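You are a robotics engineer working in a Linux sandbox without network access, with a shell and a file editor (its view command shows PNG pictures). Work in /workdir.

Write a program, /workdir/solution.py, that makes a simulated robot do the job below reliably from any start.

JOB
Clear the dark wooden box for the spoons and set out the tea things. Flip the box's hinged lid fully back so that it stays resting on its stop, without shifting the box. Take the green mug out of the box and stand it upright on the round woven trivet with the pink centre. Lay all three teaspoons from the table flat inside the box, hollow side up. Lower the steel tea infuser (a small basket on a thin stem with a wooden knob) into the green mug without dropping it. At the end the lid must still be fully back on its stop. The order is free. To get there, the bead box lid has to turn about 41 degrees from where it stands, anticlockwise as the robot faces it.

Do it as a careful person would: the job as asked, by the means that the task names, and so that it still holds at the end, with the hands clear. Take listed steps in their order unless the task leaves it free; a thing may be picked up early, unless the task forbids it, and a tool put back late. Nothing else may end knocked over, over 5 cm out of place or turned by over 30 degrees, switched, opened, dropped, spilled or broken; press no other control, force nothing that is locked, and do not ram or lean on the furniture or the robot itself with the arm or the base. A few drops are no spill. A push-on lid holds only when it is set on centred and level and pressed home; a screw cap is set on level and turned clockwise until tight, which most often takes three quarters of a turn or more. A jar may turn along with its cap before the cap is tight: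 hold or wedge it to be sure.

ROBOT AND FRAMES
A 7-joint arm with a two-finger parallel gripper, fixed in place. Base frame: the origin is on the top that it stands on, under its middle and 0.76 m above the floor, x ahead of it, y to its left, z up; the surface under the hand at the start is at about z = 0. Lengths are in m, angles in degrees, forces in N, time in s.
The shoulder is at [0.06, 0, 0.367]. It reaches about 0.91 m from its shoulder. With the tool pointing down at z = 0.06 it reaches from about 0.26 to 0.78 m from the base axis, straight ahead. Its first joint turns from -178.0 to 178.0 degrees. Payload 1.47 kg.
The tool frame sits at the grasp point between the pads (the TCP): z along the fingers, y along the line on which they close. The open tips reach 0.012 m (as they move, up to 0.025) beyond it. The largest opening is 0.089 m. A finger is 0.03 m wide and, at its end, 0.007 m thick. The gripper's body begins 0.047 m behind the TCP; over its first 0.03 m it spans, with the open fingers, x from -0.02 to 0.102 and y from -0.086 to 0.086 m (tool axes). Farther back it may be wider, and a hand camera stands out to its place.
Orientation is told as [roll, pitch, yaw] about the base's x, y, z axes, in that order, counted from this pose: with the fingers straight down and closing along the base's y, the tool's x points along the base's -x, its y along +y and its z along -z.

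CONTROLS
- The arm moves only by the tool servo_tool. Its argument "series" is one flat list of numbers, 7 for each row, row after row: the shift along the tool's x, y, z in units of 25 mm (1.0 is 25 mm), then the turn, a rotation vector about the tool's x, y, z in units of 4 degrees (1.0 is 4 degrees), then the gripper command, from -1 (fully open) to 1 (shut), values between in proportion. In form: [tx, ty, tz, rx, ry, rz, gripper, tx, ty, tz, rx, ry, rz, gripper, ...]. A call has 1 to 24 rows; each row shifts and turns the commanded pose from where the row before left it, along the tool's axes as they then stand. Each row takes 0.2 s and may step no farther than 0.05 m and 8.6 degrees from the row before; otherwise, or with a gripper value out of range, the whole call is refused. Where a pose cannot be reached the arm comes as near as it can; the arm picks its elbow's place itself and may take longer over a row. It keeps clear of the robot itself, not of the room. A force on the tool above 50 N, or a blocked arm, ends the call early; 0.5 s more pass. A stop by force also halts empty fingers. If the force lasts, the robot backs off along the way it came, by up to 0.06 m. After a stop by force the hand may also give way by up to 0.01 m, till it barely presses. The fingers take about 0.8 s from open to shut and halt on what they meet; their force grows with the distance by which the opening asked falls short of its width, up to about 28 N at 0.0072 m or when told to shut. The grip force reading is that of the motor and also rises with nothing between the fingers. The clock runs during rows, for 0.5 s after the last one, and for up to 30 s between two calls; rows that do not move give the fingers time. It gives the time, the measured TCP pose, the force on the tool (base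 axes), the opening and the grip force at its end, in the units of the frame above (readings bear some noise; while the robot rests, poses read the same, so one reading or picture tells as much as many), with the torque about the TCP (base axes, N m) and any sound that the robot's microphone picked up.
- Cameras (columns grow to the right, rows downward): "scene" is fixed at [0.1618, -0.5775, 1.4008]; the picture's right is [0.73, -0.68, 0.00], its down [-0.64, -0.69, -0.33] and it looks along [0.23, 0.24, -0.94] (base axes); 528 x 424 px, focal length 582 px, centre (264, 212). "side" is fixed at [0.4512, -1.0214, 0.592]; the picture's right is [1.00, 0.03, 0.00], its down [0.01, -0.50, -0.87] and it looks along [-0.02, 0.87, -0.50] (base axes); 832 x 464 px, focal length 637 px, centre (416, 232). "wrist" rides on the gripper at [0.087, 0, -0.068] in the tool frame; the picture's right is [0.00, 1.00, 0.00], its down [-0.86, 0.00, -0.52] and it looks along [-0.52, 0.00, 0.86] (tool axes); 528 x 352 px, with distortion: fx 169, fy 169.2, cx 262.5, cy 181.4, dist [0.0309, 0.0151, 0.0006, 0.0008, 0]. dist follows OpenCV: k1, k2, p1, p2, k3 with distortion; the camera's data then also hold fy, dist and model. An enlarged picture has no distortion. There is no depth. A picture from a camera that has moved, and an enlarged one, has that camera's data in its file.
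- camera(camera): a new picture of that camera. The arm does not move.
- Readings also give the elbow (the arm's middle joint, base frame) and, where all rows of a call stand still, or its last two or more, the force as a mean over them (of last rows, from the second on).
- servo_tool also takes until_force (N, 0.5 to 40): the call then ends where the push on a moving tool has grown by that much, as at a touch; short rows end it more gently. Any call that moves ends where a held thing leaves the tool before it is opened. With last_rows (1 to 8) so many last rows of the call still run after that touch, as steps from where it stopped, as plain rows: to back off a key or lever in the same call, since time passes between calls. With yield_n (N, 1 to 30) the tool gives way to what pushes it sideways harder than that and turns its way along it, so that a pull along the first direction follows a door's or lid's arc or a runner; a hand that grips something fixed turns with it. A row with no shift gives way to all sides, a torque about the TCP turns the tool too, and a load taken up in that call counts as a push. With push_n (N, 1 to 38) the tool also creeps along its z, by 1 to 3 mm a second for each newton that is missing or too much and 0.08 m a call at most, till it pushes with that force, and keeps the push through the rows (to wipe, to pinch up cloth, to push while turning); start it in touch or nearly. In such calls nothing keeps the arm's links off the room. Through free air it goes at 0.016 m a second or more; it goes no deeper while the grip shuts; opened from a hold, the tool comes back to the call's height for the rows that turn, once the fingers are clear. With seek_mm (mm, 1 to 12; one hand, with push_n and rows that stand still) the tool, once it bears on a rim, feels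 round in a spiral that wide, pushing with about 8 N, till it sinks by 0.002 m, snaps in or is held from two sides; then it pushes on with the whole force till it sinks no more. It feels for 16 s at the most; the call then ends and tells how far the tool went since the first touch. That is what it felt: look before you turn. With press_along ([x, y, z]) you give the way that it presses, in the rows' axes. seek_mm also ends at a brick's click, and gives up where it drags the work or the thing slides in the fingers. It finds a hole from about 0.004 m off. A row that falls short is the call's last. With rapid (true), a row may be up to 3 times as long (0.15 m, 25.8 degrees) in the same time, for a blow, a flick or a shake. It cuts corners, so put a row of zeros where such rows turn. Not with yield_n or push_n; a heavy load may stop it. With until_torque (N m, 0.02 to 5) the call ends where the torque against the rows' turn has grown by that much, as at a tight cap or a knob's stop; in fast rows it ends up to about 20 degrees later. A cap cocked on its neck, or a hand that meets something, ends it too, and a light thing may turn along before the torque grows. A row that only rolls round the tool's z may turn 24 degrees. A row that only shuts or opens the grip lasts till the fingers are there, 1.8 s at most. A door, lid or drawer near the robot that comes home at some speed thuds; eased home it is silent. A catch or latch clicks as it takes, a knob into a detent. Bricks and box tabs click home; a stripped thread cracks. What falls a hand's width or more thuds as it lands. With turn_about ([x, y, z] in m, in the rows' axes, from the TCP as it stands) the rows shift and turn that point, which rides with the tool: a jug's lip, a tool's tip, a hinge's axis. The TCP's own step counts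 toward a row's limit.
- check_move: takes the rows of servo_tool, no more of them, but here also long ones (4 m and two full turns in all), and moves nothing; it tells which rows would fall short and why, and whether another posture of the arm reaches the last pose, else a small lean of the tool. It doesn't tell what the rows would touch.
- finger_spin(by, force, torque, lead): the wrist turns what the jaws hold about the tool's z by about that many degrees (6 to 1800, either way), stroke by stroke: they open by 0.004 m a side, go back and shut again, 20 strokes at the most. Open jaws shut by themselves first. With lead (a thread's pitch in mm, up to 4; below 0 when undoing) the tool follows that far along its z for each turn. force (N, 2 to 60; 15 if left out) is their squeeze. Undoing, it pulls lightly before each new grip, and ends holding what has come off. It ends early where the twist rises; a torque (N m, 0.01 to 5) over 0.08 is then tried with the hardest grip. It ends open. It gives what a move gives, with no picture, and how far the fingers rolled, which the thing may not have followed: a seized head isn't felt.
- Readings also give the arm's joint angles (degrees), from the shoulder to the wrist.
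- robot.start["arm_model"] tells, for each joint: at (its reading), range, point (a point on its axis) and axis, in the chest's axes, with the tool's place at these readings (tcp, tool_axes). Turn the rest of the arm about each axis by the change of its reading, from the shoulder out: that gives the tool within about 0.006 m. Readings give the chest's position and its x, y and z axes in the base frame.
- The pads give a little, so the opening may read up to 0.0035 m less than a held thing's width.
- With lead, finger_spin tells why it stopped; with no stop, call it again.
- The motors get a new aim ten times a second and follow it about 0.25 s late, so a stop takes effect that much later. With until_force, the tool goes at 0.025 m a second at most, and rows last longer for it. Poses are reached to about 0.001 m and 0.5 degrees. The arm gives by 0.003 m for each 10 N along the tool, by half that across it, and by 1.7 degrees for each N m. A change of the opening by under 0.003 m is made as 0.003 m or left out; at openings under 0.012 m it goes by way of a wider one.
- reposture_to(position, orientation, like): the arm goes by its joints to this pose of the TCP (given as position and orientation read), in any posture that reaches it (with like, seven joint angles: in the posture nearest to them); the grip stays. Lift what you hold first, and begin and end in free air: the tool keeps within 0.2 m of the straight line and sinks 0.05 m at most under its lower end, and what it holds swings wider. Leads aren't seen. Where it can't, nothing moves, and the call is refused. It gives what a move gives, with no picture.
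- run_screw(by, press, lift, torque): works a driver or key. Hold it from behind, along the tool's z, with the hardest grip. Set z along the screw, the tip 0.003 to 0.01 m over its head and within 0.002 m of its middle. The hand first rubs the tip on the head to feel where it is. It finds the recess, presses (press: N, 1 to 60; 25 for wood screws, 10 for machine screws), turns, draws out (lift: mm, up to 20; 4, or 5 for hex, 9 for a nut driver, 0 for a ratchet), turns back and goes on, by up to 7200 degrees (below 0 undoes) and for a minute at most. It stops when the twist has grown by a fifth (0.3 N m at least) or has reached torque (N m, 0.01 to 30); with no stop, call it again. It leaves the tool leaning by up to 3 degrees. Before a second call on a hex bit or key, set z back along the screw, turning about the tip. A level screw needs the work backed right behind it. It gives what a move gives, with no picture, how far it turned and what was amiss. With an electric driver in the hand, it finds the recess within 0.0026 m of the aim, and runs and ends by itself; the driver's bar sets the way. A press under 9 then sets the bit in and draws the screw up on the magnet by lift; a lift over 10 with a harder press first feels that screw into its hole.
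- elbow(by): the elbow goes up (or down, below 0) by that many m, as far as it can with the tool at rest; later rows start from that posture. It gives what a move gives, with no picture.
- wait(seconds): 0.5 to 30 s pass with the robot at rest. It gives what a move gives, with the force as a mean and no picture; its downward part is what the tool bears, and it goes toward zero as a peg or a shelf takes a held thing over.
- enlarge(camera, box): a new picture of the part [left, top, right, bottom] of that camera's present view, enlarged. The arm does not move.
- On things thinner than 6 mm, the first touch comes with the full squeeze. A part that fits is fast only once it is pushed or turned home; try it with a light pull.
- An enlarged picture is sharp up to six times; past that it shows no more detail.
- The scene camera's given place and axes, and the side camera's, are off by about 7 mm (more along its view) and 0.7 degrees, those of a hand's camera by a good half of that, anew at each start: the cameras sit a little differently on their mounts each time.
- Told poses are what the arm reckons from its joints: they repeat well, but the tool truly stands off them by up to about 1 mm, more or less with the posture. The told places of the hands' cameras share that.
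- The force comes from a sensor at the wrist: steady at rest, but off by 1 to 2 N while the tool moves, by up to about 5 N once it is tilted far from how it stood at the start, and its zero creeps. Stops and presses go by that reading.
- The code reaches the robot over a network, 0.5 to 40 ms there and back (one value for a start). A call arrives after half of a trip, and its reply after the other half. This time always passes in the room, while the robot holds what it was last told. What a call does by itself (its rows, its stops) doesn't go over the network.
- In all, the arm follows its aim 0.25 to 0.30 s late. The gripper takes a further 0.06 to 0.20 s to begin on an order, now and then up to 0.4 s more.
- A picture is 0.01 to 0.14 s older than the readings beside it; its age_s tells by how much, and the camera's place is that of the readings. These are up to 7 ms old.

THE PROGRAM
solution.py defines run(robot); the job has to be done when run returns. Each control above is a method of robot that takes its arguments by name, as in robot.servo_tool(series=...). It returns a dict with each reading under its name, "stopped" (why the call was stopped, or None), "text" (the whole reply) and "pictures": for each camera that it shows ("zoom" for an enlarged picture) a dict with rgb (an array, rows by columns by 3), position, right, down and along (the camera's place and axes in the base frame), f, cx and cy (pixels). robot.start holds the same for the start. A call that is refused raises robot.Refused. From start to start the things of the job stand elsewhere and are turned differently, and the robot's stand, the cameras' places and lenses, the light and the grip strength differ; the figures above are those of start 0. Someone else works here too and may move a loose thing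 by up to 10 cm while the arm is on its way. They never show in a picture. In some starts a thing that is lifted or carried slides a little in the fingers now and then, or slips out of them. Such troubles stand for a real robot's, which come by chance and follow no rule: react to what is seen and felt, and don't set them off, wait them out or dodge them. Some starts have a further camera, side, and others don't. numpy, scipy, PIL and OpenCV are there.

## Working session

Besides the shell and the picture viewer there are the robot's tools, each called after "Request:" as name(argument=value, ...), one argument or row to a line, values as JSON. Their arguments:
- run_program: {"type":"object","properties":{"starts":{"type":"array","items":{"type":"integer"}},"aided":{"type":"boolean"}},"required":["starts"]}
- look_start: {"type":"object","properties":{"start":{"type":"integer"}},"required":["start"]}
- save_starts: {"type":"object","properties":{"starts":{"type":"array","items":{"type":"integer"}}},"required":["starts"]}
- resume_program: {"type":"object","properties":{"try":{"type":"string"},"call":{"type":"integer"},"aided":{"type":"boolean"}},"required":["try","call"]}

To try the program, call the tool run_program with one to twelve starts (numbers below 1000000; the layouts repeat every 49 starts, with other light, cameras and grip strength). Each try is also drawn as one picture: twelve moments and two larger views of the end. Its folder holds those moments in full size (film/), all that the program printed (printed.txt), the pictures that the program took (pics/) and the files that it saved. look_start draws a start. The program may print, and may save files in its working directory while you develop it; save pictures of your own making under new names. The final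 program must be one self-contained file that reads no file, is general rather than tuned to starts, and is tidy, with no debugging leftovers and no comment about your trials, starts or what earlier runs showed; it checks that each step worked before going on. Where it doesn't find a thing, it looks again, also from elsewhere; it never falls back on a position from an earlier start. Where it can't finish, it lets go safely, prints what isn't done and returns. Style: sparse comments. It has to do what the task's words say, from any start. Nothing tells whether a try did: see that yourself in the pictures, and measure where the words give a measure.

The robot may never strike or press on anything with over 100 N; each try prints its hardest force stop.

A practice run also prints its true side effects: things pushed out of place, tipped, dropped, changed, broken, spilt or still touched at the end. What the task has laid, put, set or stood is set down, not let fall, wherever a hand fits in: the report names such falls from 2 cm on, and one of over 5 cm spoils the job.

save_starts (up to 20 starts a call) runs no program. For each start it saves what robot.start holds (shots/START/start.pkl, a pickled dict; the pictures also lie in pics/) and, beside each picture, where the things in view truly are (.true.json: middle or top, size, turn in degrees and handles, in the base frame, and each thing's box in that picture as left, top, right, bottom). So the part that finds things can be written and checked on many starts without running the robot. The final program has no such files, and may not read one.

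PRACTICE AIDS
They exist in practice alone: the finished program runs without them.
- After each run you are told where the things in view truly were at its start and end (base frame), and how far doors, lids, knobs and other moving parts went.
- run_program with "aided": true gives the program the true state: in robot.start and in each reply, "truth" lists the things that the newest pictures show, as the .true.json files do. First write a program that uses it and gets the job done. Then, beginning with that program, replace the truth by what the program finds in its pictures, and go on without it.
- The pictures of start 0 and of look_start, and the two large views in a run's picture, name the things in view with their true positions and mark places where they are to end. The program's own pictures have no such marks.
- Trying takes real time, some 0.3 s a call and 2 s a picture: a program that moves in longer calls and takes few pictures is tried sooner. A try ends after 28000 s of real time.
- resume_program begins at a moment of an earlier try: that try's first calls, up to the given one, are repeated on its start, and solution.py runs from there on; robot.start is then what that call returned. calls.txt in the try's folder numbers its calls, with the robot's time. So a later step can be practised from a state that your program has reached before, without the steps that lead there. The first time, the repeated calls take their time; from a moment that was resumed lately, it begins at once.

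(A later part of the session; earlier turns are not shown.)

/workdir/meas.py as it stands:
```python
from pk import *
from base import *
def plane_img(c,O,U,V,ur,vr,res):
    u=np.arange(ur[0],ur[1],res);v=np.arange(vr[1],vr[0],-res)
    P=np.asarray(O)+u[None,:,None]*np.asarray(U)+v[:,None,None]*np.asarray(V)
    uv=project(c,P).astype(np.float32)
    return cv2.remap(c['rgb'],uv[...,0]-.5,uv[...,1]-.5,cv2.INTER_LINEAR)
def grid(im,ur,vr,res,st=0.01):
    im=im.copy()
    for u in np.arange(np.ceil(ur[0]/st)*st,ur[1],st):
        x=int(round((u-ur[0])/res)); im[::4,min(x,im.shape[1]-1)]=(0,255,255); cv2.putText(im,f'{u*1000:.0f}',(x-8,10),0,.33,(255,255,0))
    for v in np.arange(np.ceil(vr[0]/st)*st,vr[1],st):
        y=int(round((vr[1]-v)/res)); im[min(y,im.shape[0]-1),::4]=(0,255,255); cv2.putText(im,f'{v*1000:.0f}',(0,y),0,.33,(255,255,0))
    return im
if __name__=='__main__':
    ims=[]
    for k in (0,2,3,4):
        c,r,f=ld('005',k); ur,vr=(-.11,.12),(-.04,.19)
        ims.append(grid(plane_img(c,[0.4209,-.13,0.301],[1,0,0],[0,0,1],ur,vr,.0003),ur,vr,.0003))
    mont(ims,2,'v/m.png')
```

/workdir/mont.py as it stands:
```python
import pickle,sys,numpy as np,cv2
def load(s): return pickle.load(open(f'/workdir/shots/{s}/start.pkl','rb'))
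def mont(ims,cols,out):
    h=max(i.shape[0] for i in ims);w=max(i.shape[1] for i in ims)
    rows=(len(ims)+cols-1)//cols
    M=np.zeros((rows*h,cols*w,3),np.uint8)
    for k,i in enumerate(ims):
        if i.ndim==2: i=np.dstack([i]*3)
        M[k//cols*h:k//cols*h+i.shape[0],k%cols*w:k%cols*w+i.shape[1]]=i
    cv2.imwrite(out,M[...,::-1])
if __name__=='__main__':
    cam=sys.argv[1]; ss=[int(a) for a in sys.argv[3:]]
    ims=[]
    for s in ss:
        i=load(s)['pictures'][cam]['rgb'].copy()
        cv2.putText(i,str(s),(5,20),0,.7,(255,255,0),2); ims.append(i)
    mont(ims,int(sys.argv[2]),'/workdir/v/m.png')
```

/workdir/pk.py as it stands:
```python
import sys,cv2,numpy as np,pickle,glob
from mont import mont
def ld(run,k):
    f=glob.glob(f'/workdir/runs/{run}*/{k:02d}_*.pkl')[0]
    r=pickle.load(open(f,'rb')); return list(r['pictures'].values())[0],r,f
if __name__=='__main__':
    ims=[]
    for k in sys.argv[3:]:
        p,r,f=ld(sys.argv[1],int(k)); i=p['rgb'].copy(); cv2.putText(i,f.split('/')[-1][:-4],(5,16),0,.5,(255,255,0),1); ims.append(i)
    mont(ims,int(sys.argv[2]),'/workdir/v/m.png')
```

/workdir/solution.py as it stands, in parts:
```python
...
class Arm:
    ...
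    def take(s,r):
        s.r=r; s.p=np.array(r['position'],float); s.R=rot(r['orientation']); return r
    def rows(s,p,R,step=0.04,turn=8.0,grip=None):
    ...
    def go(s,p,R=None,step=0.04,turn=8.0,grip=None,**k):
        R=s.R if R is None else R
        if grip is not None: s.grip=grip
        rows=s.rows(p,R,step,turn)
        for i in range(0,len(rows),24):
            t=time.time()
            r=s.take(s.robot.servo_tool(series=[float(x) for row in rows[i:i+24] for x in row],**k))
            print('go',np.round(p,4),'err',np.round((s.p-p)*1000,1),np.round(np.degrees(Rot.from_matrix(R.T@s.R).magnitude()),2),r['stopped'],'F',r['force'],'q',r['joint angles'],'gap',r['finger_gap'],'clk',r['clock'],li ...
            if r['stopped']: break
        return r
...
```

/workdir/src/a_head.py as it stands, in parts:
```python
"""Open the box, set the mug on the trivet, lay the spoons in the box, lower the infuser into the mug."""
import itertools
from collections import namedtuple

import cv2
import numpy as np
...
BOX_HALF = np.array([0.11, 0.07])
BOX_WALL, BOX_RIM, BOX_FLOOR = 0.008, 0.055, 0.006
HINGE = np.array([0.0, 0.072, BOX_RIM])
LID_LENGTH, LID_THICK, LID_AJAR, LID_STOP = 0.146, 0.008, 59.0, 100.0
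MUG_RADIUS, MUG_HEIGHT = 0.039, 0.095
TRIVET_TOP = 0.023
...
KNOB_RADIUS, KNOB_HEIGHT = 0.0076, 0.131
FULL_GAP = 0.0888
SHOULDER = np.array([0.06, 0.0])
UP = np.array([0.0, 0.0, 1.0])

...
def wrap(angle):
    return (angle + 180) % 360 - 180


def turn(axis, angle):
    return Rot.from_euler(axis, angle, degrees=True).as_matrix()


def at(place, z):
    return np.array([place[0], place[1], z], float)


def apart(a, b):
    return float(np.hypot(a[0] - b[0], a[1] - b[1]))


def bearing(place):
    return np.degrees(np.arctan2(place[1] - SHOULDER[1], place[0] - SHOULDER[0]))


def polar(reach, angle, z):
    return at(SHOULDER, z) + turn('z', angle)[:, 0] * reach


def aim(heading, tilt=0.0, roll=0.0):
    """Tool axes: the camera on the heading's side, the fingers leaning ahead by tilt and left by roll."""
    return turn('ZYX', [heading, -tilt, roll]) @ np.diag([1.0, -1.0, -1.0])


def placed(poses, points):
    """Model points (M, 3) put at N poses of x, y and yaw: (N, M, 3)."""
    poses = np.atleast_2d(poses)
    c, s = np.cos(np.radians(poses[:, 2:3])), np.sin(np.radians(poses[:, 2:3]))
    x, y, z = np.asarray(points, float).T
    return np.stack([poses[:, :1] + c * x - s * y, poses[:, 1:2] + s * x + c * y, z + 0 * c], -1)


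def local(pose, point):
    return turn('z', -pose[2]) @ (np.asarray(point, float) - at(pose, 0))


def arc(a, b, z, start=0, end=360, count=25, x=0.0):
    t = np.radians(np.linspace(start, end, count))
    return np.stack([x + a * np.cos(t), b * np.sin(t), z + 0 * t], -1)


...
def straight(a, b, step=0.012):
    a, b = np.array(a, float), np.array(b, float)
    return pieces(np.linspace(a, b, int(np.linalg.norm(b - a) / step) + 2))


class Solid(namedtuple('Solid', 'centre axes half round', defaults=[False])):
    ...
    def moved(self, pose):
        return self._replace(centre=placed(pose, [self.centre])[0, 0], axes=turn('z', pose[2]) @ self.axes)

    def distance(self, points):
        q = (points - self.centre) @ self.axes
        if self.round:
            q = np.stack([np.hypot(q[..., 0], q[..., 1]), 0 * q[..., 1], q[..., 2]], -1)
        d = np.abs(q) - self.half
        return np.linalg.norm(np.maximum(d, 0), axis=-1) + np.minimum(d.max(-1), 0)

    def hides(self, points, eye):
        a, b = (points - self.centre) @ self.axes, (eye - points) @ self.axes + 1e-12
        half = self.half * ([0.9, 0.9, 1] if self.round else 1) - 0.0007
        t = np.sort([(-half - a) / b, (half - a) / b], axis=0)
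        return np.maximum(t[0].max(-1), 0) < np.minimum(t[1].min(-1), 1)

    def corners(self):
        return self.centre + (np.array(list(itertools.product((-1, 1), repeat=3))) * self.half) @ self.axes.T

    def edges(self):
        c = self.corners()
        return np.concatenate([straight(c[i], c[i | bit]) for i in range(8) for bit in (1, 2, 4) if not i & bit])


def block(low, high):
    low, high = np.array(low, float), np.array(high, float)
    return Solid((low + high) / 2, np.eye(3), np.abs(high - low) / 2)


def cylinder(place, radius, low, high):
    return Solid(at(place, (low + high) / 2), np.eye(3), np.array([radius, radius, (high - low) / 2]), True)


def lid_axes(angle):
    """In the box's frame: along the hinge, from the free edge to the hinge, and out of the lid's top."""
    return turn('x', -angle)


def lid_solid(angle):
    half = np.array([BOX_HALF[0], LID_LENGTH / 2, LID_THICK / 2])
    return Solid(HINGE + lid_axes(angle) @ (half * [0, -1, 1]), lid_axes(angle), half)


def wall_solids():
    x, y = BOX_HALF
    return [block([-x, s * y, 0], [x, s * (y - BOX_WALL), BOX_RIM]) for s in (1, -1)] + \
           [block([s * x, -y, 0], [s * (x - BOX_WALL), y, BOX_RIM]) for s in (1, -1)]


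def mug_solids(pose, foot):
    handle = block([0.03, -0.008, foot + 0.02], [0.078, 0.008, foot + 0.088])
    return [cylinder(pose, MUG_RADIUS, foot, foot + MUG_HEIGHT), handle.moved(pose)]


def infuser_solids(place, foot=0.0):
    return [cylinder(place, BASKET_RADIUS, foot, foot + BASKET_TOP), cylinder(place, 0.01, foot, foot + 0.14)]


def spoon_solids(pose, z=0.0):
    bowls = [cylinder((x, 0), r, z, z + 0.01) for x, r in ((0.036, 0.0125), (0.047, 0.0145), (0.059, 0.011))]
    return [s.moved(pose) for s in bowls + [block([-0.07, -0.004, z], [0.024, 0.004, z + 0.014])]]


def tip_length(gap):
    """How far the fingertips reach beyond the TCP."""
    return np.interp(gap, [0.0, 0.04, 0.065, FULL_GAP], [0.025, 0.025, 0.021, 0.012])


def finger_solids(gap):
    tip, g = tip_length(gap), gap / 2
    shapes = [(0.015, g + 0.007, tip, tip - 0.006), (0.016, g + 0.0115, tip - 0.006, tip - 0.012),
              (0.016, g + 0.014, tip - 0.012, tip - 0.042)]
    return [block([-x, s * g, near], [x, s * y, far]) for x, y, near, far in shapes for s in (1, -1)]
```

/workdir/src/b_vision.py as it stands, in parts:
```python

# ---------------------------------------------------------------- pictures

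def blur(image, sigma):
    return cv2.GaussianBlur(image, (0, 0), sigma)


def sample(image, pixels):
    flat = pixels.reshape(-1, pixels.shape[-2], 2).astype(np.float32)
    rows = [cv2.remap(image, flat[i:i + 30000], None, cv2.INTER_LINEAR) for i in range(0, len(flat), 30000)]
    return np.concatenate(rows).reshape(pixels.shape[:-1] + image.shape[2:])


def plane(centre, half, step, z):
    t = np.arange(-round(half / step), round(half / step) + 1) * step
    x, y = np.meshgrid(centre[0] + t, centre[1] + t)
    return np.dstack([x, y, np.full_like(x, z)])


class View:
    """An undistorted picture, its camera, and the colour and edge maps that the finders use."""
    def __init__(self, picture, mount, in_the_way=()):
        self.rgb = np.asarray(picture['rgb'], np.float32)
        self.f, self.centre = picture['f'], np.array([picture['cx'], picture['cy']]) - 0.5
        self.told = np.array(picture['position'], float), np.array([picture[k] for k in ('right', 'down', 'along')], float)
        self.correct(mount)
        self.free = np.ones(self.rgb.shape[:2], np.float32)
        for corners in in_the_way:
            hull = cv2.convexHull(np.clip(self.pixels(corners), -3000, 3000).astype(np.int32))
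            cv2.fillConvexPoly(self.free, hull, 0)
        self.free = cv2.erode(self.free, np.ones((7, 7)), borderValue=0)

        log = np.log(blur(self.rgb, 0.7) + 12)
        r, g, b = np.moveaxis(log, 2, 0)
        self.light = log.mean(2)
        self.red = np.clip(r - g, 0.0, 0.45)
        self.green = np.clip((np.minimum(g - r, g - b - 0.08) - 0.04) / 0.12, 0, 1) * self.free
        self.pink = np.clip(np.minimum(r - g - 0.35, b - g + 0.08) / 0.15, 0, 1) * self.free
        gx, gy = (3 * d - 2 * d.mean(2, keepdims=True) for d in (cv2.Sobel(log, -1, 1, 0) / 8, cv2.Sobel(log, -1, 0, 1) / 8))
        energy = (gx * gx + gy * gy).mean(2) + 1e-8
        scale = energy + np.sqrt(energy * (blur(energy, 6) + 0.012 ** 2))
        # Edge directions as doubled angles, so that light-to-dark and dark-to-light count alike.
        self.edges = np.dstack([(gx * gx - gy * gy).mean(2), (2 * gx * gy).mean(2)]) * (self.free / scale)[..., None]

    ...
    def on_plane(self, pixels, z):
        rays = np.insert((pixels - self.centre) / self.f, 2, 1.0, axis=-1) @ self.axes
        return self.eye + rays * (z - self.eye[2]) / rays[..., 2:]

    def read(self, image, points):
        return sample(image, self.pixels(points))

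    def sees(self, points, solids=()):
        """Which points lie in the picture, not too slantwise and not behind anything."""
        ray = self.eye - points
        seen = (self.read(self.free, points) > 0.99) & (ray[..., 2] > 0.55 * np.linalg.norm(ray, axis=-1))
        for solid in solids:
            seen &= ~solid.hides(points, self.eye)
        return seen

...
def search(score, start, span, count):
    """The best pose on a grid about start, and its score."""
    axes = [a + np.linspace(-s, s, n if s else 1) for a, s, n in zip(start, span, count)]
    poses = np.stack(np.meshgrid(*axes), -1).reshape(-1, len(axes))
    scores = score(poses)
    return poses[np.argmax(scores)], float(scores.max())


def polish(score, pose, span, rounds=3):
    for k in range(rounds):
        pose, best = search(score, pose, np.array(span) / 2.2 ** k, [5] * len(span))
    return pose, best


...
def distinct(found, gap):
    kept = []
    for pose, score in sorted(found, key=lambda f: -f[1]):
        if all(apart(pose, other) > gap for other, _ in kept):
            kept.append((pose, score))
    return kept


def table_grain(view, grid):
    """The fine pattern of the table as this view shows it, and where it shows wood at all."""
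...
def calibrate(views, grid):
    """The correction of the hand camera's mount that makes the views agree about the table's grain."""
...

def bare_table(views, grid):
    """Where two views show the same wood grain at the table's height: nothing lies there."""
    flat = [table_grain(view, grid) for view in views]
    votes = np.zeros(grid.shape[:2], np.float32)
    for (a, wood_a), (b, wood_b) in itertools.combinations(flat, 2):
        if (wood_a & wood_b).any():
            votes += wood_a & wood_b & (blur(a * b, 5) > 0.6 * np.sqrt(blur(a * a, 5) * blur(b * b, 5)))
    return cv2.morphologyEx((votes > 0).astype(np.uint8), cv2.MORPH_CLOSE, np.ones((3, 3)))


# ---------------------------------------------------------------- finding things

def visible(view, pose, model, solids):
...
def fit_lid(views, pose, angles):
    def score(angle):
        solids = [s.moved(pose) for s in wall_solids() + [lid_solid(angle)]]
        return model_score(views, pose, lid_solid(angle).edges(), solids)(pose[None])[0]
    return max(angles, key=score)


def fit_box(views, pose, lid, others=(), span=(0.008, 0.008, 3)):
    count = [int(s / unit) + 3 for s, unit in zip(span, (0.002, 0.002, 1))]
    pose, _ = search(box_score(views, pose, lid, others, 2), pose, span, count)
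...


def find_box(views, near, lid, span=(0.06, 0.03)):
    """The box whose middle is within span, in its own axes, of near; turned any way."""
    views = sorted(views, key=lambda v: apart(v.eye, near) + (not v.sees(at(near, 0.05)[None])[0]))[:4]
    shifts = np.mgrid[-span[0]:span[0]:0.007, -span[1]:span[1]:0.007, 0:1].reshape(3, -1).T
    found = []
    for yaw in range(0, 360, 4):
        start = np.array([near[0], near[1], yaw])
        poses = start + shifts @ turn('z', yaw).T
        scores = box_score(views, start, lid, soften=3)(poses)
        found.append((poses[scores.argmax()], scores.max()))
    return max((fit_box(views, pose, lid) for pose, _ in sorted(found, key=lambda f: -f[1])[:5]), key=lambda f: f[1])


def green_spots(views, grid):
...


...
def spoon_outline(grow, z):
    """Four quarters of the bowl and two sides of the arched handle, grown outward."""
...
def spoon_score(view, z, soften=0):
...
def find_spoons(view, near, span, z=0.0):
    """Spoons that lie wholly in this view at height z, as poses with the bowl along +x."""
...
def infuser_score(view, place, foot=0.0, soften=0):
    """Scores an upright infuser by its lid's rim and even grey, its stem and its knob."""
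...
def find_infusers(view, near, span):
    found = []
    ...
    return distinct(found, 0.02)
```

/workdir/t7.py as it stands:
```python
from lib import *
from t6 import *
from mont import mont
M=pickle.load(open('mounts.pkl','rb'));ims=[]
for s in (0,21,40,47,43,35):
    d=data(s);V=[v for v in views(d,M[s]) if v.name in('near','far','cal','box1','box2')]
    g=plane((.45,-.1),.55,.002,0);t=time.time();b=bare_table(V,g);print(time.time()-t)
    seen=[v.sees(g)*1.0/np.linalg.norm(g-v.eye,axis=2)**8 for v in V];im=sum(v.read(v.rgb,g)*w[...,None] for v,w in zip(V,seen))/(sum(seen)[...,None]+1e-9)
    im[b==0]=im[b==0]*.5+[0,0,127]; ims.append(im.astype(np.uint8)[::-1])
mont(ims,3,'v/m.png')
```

View /workdir/v/m.png

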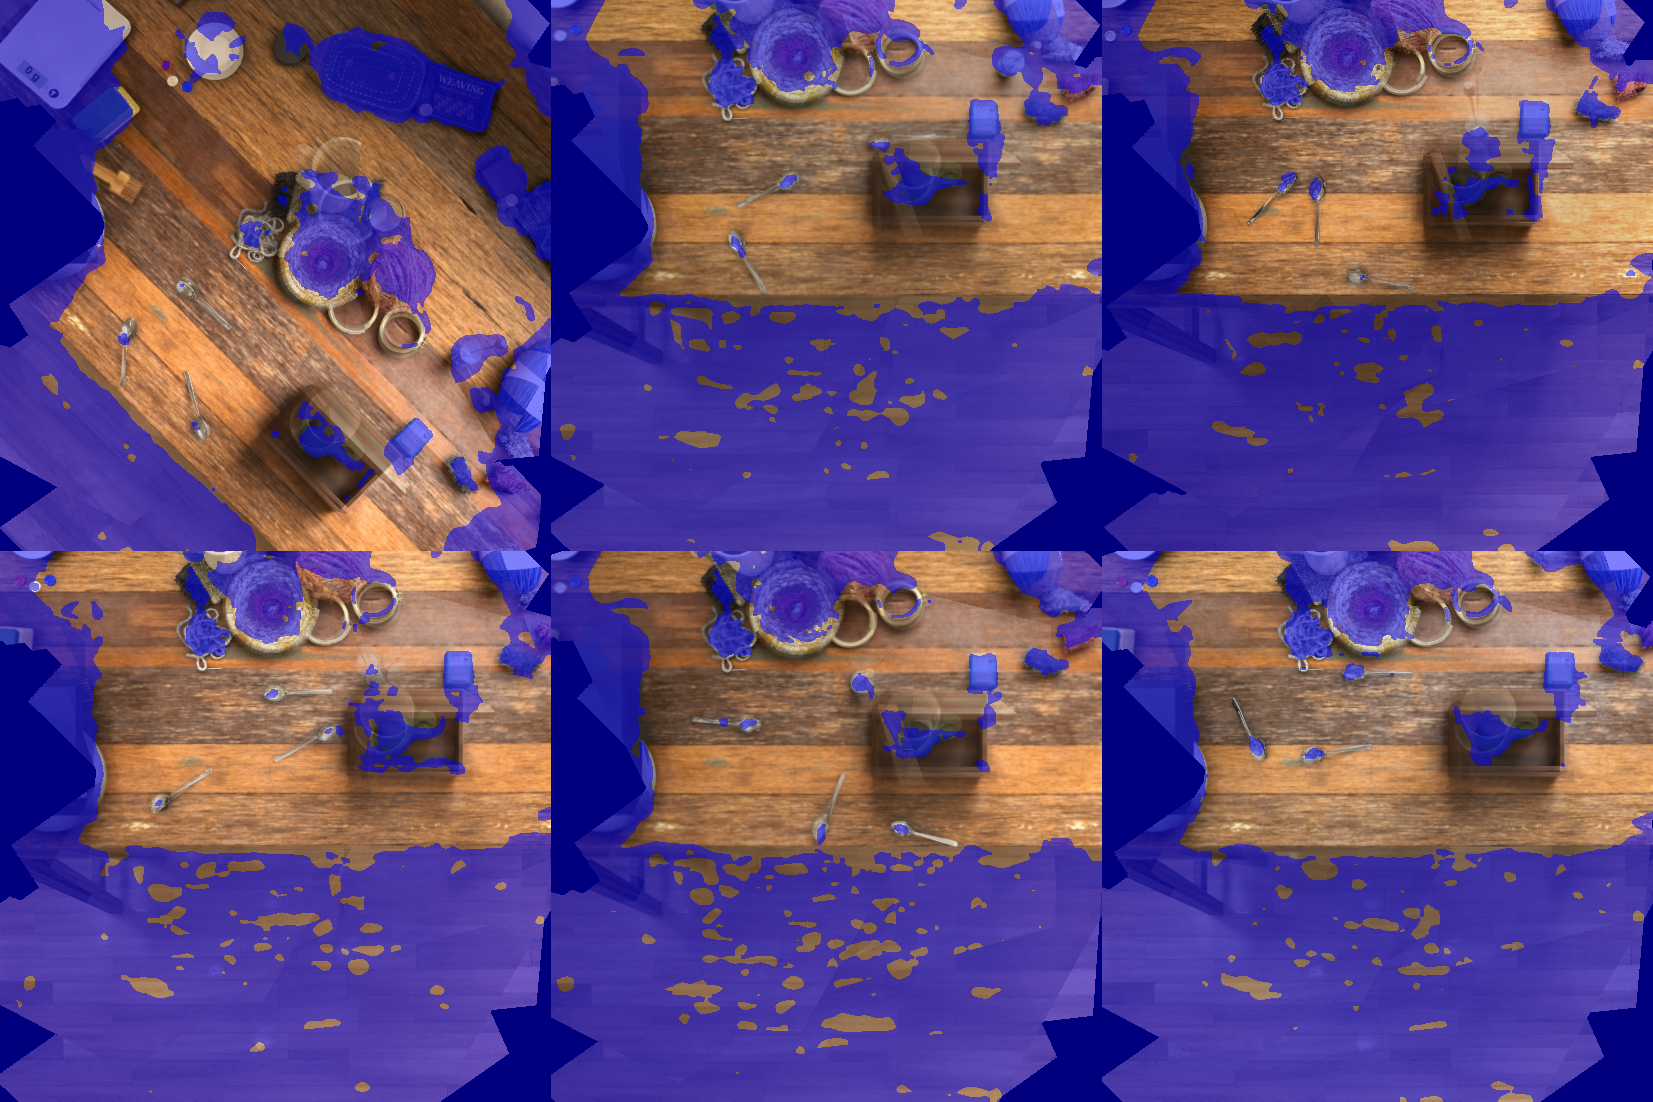

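```bash
cd /workdir && ls runs/005_start3/*.pkl | head -6 && python meas.py && python - <<'E'
from pk import *
import pickle
for k in range(5):
    c,r,f=ld('005',k); print(f,r.get('text','')[:100])
E
grep -n "still\|^go\|path" runs/005_start3/printed.txt | head -12 | cut -c1-200
```

```text
runs/005_start3/00_grip.pkl
runs/005_start3/01_grip.pkl
runs/005_start3/02_grip.pkl
runs/005_start3/03_grip.pkl
runs/005_start3/04_grip.pkl
runs/005_start3/05_sp.pkl
/workdir/runs/005_start3/00_grip.pkl 2.43 times; it has an f, cx and cy of its own
/workdir/runs/005_start3/01_grip.pkl 2.43 times; it has an f, cx and cy of its own
/workdir/runs/005_start3/02_grip.pkl 2.43 times; it has an f, cx and cy of its own
/workdir/runs/005_start3/03_grip.pkl 2.43 times; it has an f, cx and cy of its own
/workdir/runs/005_start3/04_grip.pkl 1.85 times; it has an f, cx and cy of its own
1:path [ 0.42 -0.13  0.3 ] err [ 0.8 -0.1  0.8] 0.42 None F [-0.1, 0.2, -0.1] q [3.8, -15.9, -22.3, 136.6, -6.9, 58.4, -104.6] gap 0.0888 clk 6.5
2:still -1 [0.4209, -0.13, 0.301] None F [-0.2, 0.1, 0.1] [-0.01, -0.03, -0.01] gap 0.0888 0.0 clk 7.7
3:still 0.3 [0.4209, -0.13, 0.3009] None F [-0.1, 0.1, 0.2] [-0.02, -0.02, 0.01] gap 0.0308 0.0 clk 9.6
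4:still 0.6 [0.4209, -0.1299, 0.3009] None F [0.0, 0.4, -0.2] [-0.07, -0.01, 0.0] gap 0.0177 0.1 clk 11.0
5:still 1 [0.4209, -0.1299, 0.3009] None F [-0.1, 0.4, 0.0] [-0.06, -0.03, 0.0] gap 0.0 22.3 clk 12.4
6:path [ 0.42 -0.13  0.3 ] err [-0.7 -0.7 -0.4] 0.3 None F [-0.2, -0.1, 0.1] q [-7.8, -15.3, -11.4, 137.2, -3.9, 57.8, -16.7] gap 0.0 clk 15.5
7:path [0.42 0.06 0.2 ] err [0.3 0.1 0.9] 0.17 None F [0.1, -0.3, 0.1] q [4.4, -7.8, 5.1, 148.6, 1.2, 39.0, 8.5] gap 0.0 clk 18.1
8:still 0.32432432432432434 [0.42, 0.0604, 0.2005] None F [-0.2, -0.2, 0.0] [0.02, -0.03, 0.01] gap 0.0299 0.0 clk 20.3
9:go [0.42 0.06 0.04] err [-0.4  0.1 -0.2] 0.14 None F [0.1, -0.3, 0.1] q [6.3, 23.4, 2.0, 148.6, -5.4, 8.0, 13.4] gap 0.0299 clk 21.9 [] 0.9
10:go [0.42 0.06 0.04] err [-0.7  0.   0. ] 0.14 None F [-0.1, -0.2, 0.1] q [6.4, 23.3, 2.0, 148.8, -5.4, 7.9, 13.4] gap 0.0299 clk 22.7 [] 0.5
11:go [0.42 0.06 0.04] err [0.8 0.3 0.3] 0.0 None F [0.0, 0.0, 0.3] q [6.3, 23.4, 2.0, 148.5, -5.3, 8.0, 13.4] gap 0.0299 clk 23.5 [] 0.5
12:go [0.42  0.06  0.015] err [-0.4  0.1  9.9] 0.0 stopped in row 10: the force on the tool changed by as much as was asked; the commanded pose now lies on the row's line, as far along as the tool got
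```

View /workdir/v/m.png

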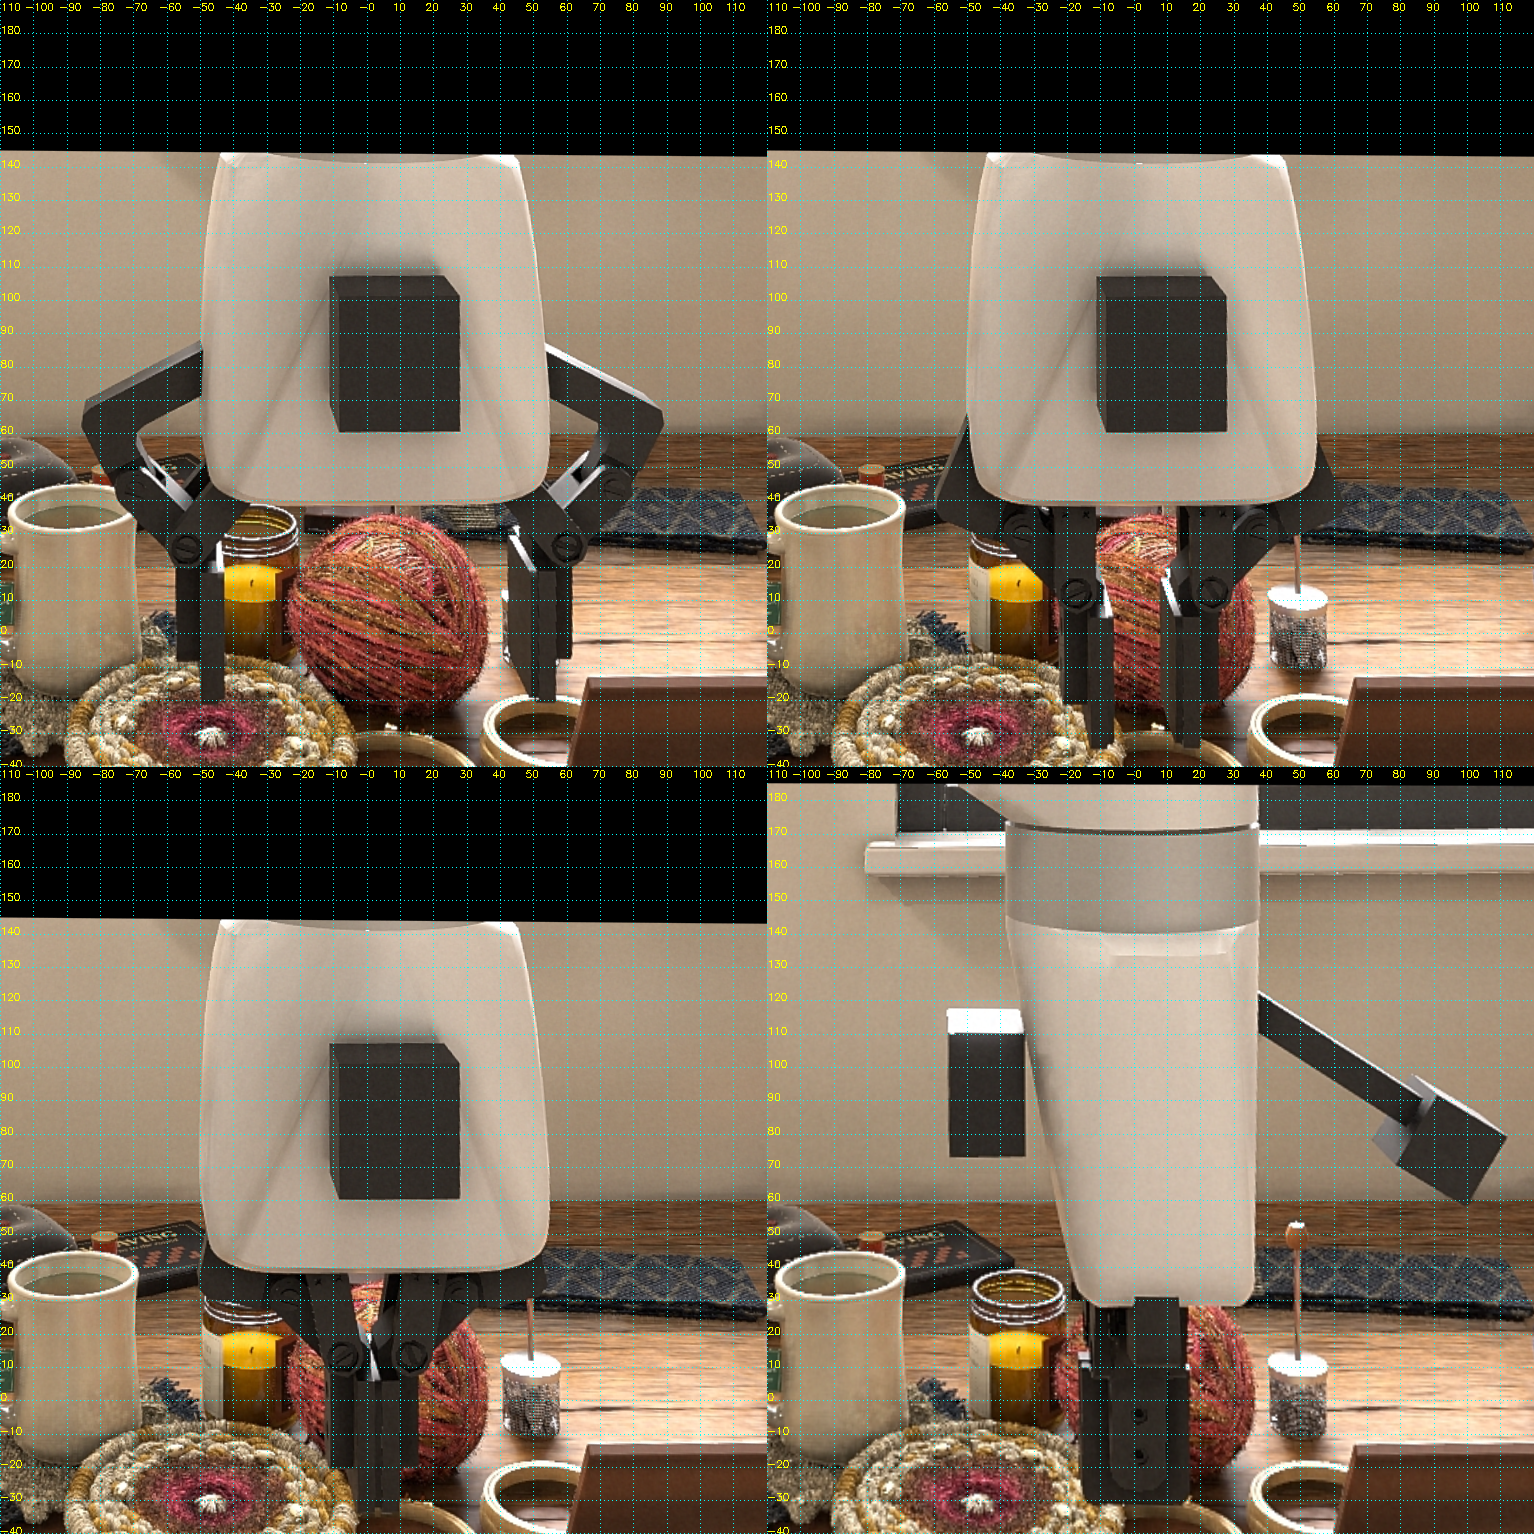

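```bash
cd /workdir && python - <<'E'
import re
a=open('src/a_head.py').read()
a=a.replace("import itertools\nfrom collections import namedtuple\n","import itertools\nfrom collections import Counter, namedtuple\nfrom functools import lru_cache\n")
a=a.replace("""FULL_GAP = 0.0888
""","""FULL_GAP = 0.0888
LOOK_HEIGHT = 0.3
""")
a=a.replace("""        return np.concatenate([straight(c[i], c[i | bit]) for i in range(8) for bit in (1, 2, 4) if not i & bit])
""","""        return np.concatenate([straight(c[i], c[i | bit]) for i in range(8) for bit in (1, 2, 4) if not i & bit])

    def skin(self, step=0.012):
        q = np.stack(np.meshgrid(*[np.linspace(-1, 1, int(2 * h / step) + 2) for h in self.half]), -1).reshape(-1, 3)
        q = q[np.abs(q).max(1) == 1]
        if self.round:
            q[:, :2] /= np.maximum(np.hypot(q[:, :1], q[:, 1:2]), 1)
        return self.centre + (q * self.half) @ self.axes.T
""")
a=a[:a.index("def finger_solids")]+'''def finger_solids(gap):
    tip, inner = tip_length(gap), gap / 2
    shapes = [(0.007, tip, tip - 0.012), (0.014, tip - 0.012, tip - 0.043)]
    return [block([-0.0155, s * inner, a], [0.0155, s * (inner + thick), b]) for thick, a, b in shapes for s in (1, -1)]


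@lru_cache
def hand_points(gap):
    """Points on the fingers, knuckles, body, camera and wrist, in the tool's frame."""
    tip, wide = tip_length(gap), gap / FULL_GAP
    bends = [(gap / 2 + 0.021, tip - 0.044), (gap / 2 + 0.052 - 0.01 * wide, tip - 0.063 - 0.016 * wide), (0.05, -0.09)]
    links = [np.linspace([x, s * a[0], a[1]], [x, s * b[0], b[1]], 8)
             for a, b in zip(bends, bends[1:]) for x in (-0.009, 0.009) for s in (1, -1)]
    body = [block([-0.025, -0.053, -0.047], [0.037, 0.053, -0.145]), block([-0.056, -0.018, -0.075], [-0.03, 0.018, -0.12]),
            block([0.072, -0.045, -0.06], [0.112, 0.045, -0.1]), cylinder((0, 0), 0.05, -0.26, -0.145)]
    return np.concatenate(links + [s.skin(0.008) for s in finger_solids(gap)] + [s.skin(0.016) for s in body])


def clearance(poses, points, solids):
    """For each tool pose, the least distance from the points that ride on the tool to the solids."""
    cloud = np.array([p + points @ R.T for p, R in poses])
    return np.min([s.distance(cloud).min(1) for s in solids], 0)


def backed(pose, by):
    return pose[0] - pose[1][:, 2] * by, pose[1]


def approach_clearance(pose, length, points, solids):
    return clearance([backed(pose, by) for by in np.linspace(0, length, 6)], points, solids).min()

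'''
open('src/a_head.py','w').write(a)
b=open('src/b_vision.py').read()
i=b.index("def bare_table"); j=b.index("# ---------------------------------------------------------------- finding things")
b=b[:i]+'''def bare_table(views, grid):
    """Where the views show the same wood grain at the table's height, so that nothing lies there."""
    flat = [(*table_grain(view, grid), view.sees(grid)) for view in views]
    alike, pairs = np.zeros((2, *grid.shape[:2]))
    for (a, wood_a, seen_a), (b, wood_b, seen_b) in itertools.combinations(flat, 2):
        if (seen_a & seen_b).any():
            alike += (wood_a & wood_b) * blur(a * b, 4) / np.sqrt(blur(a * a, 4) * blur(b * b, 4) + 1e-6)
            pairs += seen_a & seen_b
    return cv2.medianBlur((alike > 0.4 * pairs + 0.01).astype(np.uint8), 5)


'''+b[j:]
open('src/b_vision.py','w').write(b)
E
cat > src/c_arm.py <<'E'

# ---------------------------------------------------------------- the arm

class Setback(Exception):
    """A step cannot go on as planned."""


def station(pose):
    """A tool pose as reach, bearing, height, heading off the bearing, tilt and roll."""
    p, R = pose
    heading, tilt, roll = Rot.from_matrix(R @ aim(0)).as_euler('ZYX', degrees=True)
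    return np.array([apart(p, SHOULDER), bearing(p), p[2], wrap(heading - bearing(p)), -tilt, roll])


def pose_at(s):
    return polar(*s[:3]), aim(s[1] + s[3], s[4], s[5])


def angle_between(a, b):
    return np.degrees(Rot.from_matrix(a.T @ b).magnitude())


def eased(length, angle, step):
    """Fractions of a move for successive rows, starting and ending gently."""
    count = int(1.5 * max(length / step, angle / 7)) + 1
    t = np.arange(1, count + 1) / count
    return t * t * (3 - 2 * t)


def sweep(stations, step):
    """Tool poses through the stations, curving round the base."""
    poses = []
    for a, b in zip(stations, stations[1:]):
        d = np.abs(b - a)
        length = np.linalg.norm([d[0], np.radians(d[1]) * max(a[0], b[0]), d[2]])
        angle = abs(b[1] + b[3] - a[1] - a[3]) + np.hypot(d[4], d[5])
        if length > 0.001 or angle > 0.5:
            poses += [pose_at(a + (b - a) * t) for t in eased(length, angle, step)]
    return poses


class Arm:
    FLIP = np.diag([-1.0, 1.0, -1.0])

    def __init__(self, robot):
        self.robot, self.opening, self.mount = robot, FULL_GAP, np.zeros(6)
        self.load = None
        self.take(robot.start)
        self.lens = robot.start['pictures']['wrist']
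        self.eye = (self.lens['position'] - self.p) @ self.R
        self.lens_axes = np.array([self.lens[k] for k in ('right', 'down', 'along')]) @ self.R

    def take(self, reply):
        self.p, self.R = np.array(reply['position'], float), turn('xyz', reply['orientation']) @ self.FLIP
        self.gap, self.joints = reply['finger_gap'], np.array(reply['joint angles'])
        return reply.get('stopped')

    @property
    def pose(self):
        return self.p, self.R

    def points(self):
        hand = hand_points(round(self.gap, 3))
        return hand if self.load is None else np.concatenate([hand, self.load])

    def series(self, poses):
        rows = []
        for (p, R), (q, S) in zip([self.pose] + poses, poses):
            spin = Rot.from_matrix(R.T @ S).as_rotvec(degrees=True)
            rows += [*((q - p) @ R / 0.025), *(spin / 4), 1 - 2 * self.opening / FULL_GAP]
        return [float(x) for x in rows]

    def follow(self, poses, touch=None):
        """Go through the poses. With touch (N), stop at a contact and tell whether there was one."""
        for i in range(0, len(poses), 24):
            part, width = poses[i:i + 24], self.gap
            stopped = self.take(self.robot.servo_tool(series=self.series(part), **({'until_force': touch} if touch else {})))
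            if self.load is not None and (self.gap < width / 2 or 'left' in (stopped or '')):
                self.load = None
                raise Setback('the thing slipped out of the fingers')
            if stopped and touch:
                return True
            if stopped:
                raise Setback(f'the arm was stopped: {stopped}')
            if np.linalg.norm(self.p - part[-1][0]) > 0.009 or angle_between(self.R, part[-1][1]) > 4:
                raise Setback('the arm fell short of its aim')
        return False

    def line(self, pose, step=0.02, touch=None):
        shift, spin = pose[0] - self.p, Rot.from_matrix(self.R.T @ pose[1]).as_rotvec()
        length, angle = np.linalg.norm(shift), np.degrees(np.linalg.norm(spin))
        count = int(max(length / step, angle / 5)) + 1
        parts = np.arange(1, count + 1) / count if touch else eased(length, angle, step)
        return self.follow([(self.p + shift * t, self.R @ Rot.from_rotvec(spin * t).as_matrix()) for t in parts], touch)

    def jump(self, pose):
        """Go by the joints, high above the table, into the posture with the elbow straight up."""
        s = station(pose)
        orientation = Rot.from_matrix(pose[1] @ self.FLIP).as_euler('xyz', degrees=True)
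        self.take(self.robot.reposture_to(position=pose[0].tolist(), orientation=orientation.tolist(),
                                          like=[float(s[1]), 15, 0, 115, 0, 55, float(-s[3])]))

    def grip(self, opening):
        self.opening = opening
        self.take(self.robot.servo_tool(series=self.series([self.pose]) * 2))

    def reaches(self, poses):
        return 'every row is in reach' in self.robot.check_move(series=self.series(poses))['text']

    def look(self, point=None, radius=0.0):
        """An enlarged picture of what is within radius of the point, or of all the table in view."""
        height, width = self.lens['rgb'].shape[:2]
        size, middle = np.array([width, height]) * 2 / 3, np.array([width / 2, height / 3])
        if point is not None:
            q = self.lens_axes @ ((point - self.p) @ self.R - self.eye)
            depth = max(q[2], 0.05)
            size = np.array([width, height]) * np.clip(2 * radius * self.lens['f'] / depth / height, 0.3, 1)
            middle = [self.lens['cx'], self.lens['cy']] + self.lens['f'] * q[:2] / depth
        corner = np.clip(middle - size / 2, 0, [width, height] - size)
        picture = self.robot.enlarge(camera='wrist', box=[int(c) for c in (*corner, *(corner + size))])['pictures']['zoom']
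        return View(picture, self.mount, [self.p + s.corners() @ self.R.T for s in finger_solids(self.gap)])

E
cat > src/d_job.py <<'E'

# ---------------------------------------------------------------- the job

TABLE = (0.4, -0.1), 0.65
BASE = [cylinder((0, 0), 0.1, 0, 0.3), block([-0.14, -0.14, 0.07], [0.14, 0.2, 0.1])]
SURVEY = [np.array([0.36, b, LOOK_HEIGHT, 0, 0, 0]) for b in (50, 22, -6, -34, -62)] + \
         [np.array([0.58, b, 0.36, 0, 20, 0]) for b in (-55, -30, -5, 20, 45)]
SPOON_HOVER, KNOB_HOVER, MUG_HOVER = 0.08, 0.07, 0.08
Grasp = namedtuple('Grasp', 'pose gap')


def skin(solids):
    return np.concatenate([s.skin() for s in solids])


def handle_grasp(spoon, z, along, heading, tilt, roll, gap, spare):
    """The tool pose with the spoon's handle between the pads and the fingertips spare above z."""
    R = aim(heading, tilt, roll)
    handle = placed(spoon, [[along, 0, z + 0.011]])[0, 0]
    lowest = (hand_points(gap) @ R[2]).min()
    return handle + R[:, 2] * (z + spare - lowest - handle[2]) / R[2, 2], R


class Job:
    def __init__(self, robot):
        self.arm = Arm(robot)
        self.box, self.lid = None, LID_AJAR
        self.mug, self.mug_foot = None, BOX_FLOOR
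        self.infuser, self.infuser_foot = None, 0.0
        self.trivet = self.room = None
        self.loose, self.laid = [], []

    # ---- what stands where

    def solids(self, without=(), lid=None):
        groups = {'base': BASE, 'laid': [s for spoon in self.laid for s in spoon_solids(spoon, BOX_FLOOR)],
                  'loose': [s for spoon in self.loose for s in spoon_solids(spoon)]}
        if self.box is not None:
            groups['walls'] = [s.moved(self.box) for s in wall_solids()]
            groups['lid'] = [lid_solid(self.lid if lid is None else lid).moved(self.box)]
        if self.mug is not None:
            groups['mug'] = mug_solids(self.mug, self.mug_foot)
        if self.infuser is not None:
            groups['infuser'] = infuser_solids(self.infuser, self.infuser_foot)
        return [s for name, group in groups.items() if name not in without for s in group]

    def tall(self, *without):
        return self.solids(('base', 'laid', 'loose') + without)

    def in_box(self, place):
        return bool(np.all(np.abs(local(self.box, at(place, 0))[:2]) < BOX_HALF))

    def along_box(self):
        """The heading along the box that points away from the robot."""
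        return min((self.box[2], self.box[2] + 180), key=lambda h: abs(wrap(h - bearing(self.box))))

    def room_at(self, points):
        """How far points are from anything but bare table."""
        return sample(self.room, (points[..., :2] - TABLE[0] + TABLE[1]) / 0.002)

    def lid_is_open(self):
        return self.lid > LID_STOP - 3

    def mug_is_set(self):
        return self.mug_foot == TRIVET_TOP and apart(self.mug, self.trivet) < 0.03

    def infuser_is_in(self):
        return self.infuser_foot > 0

    # ---- getting about

    def travel(self, pose, without=()):
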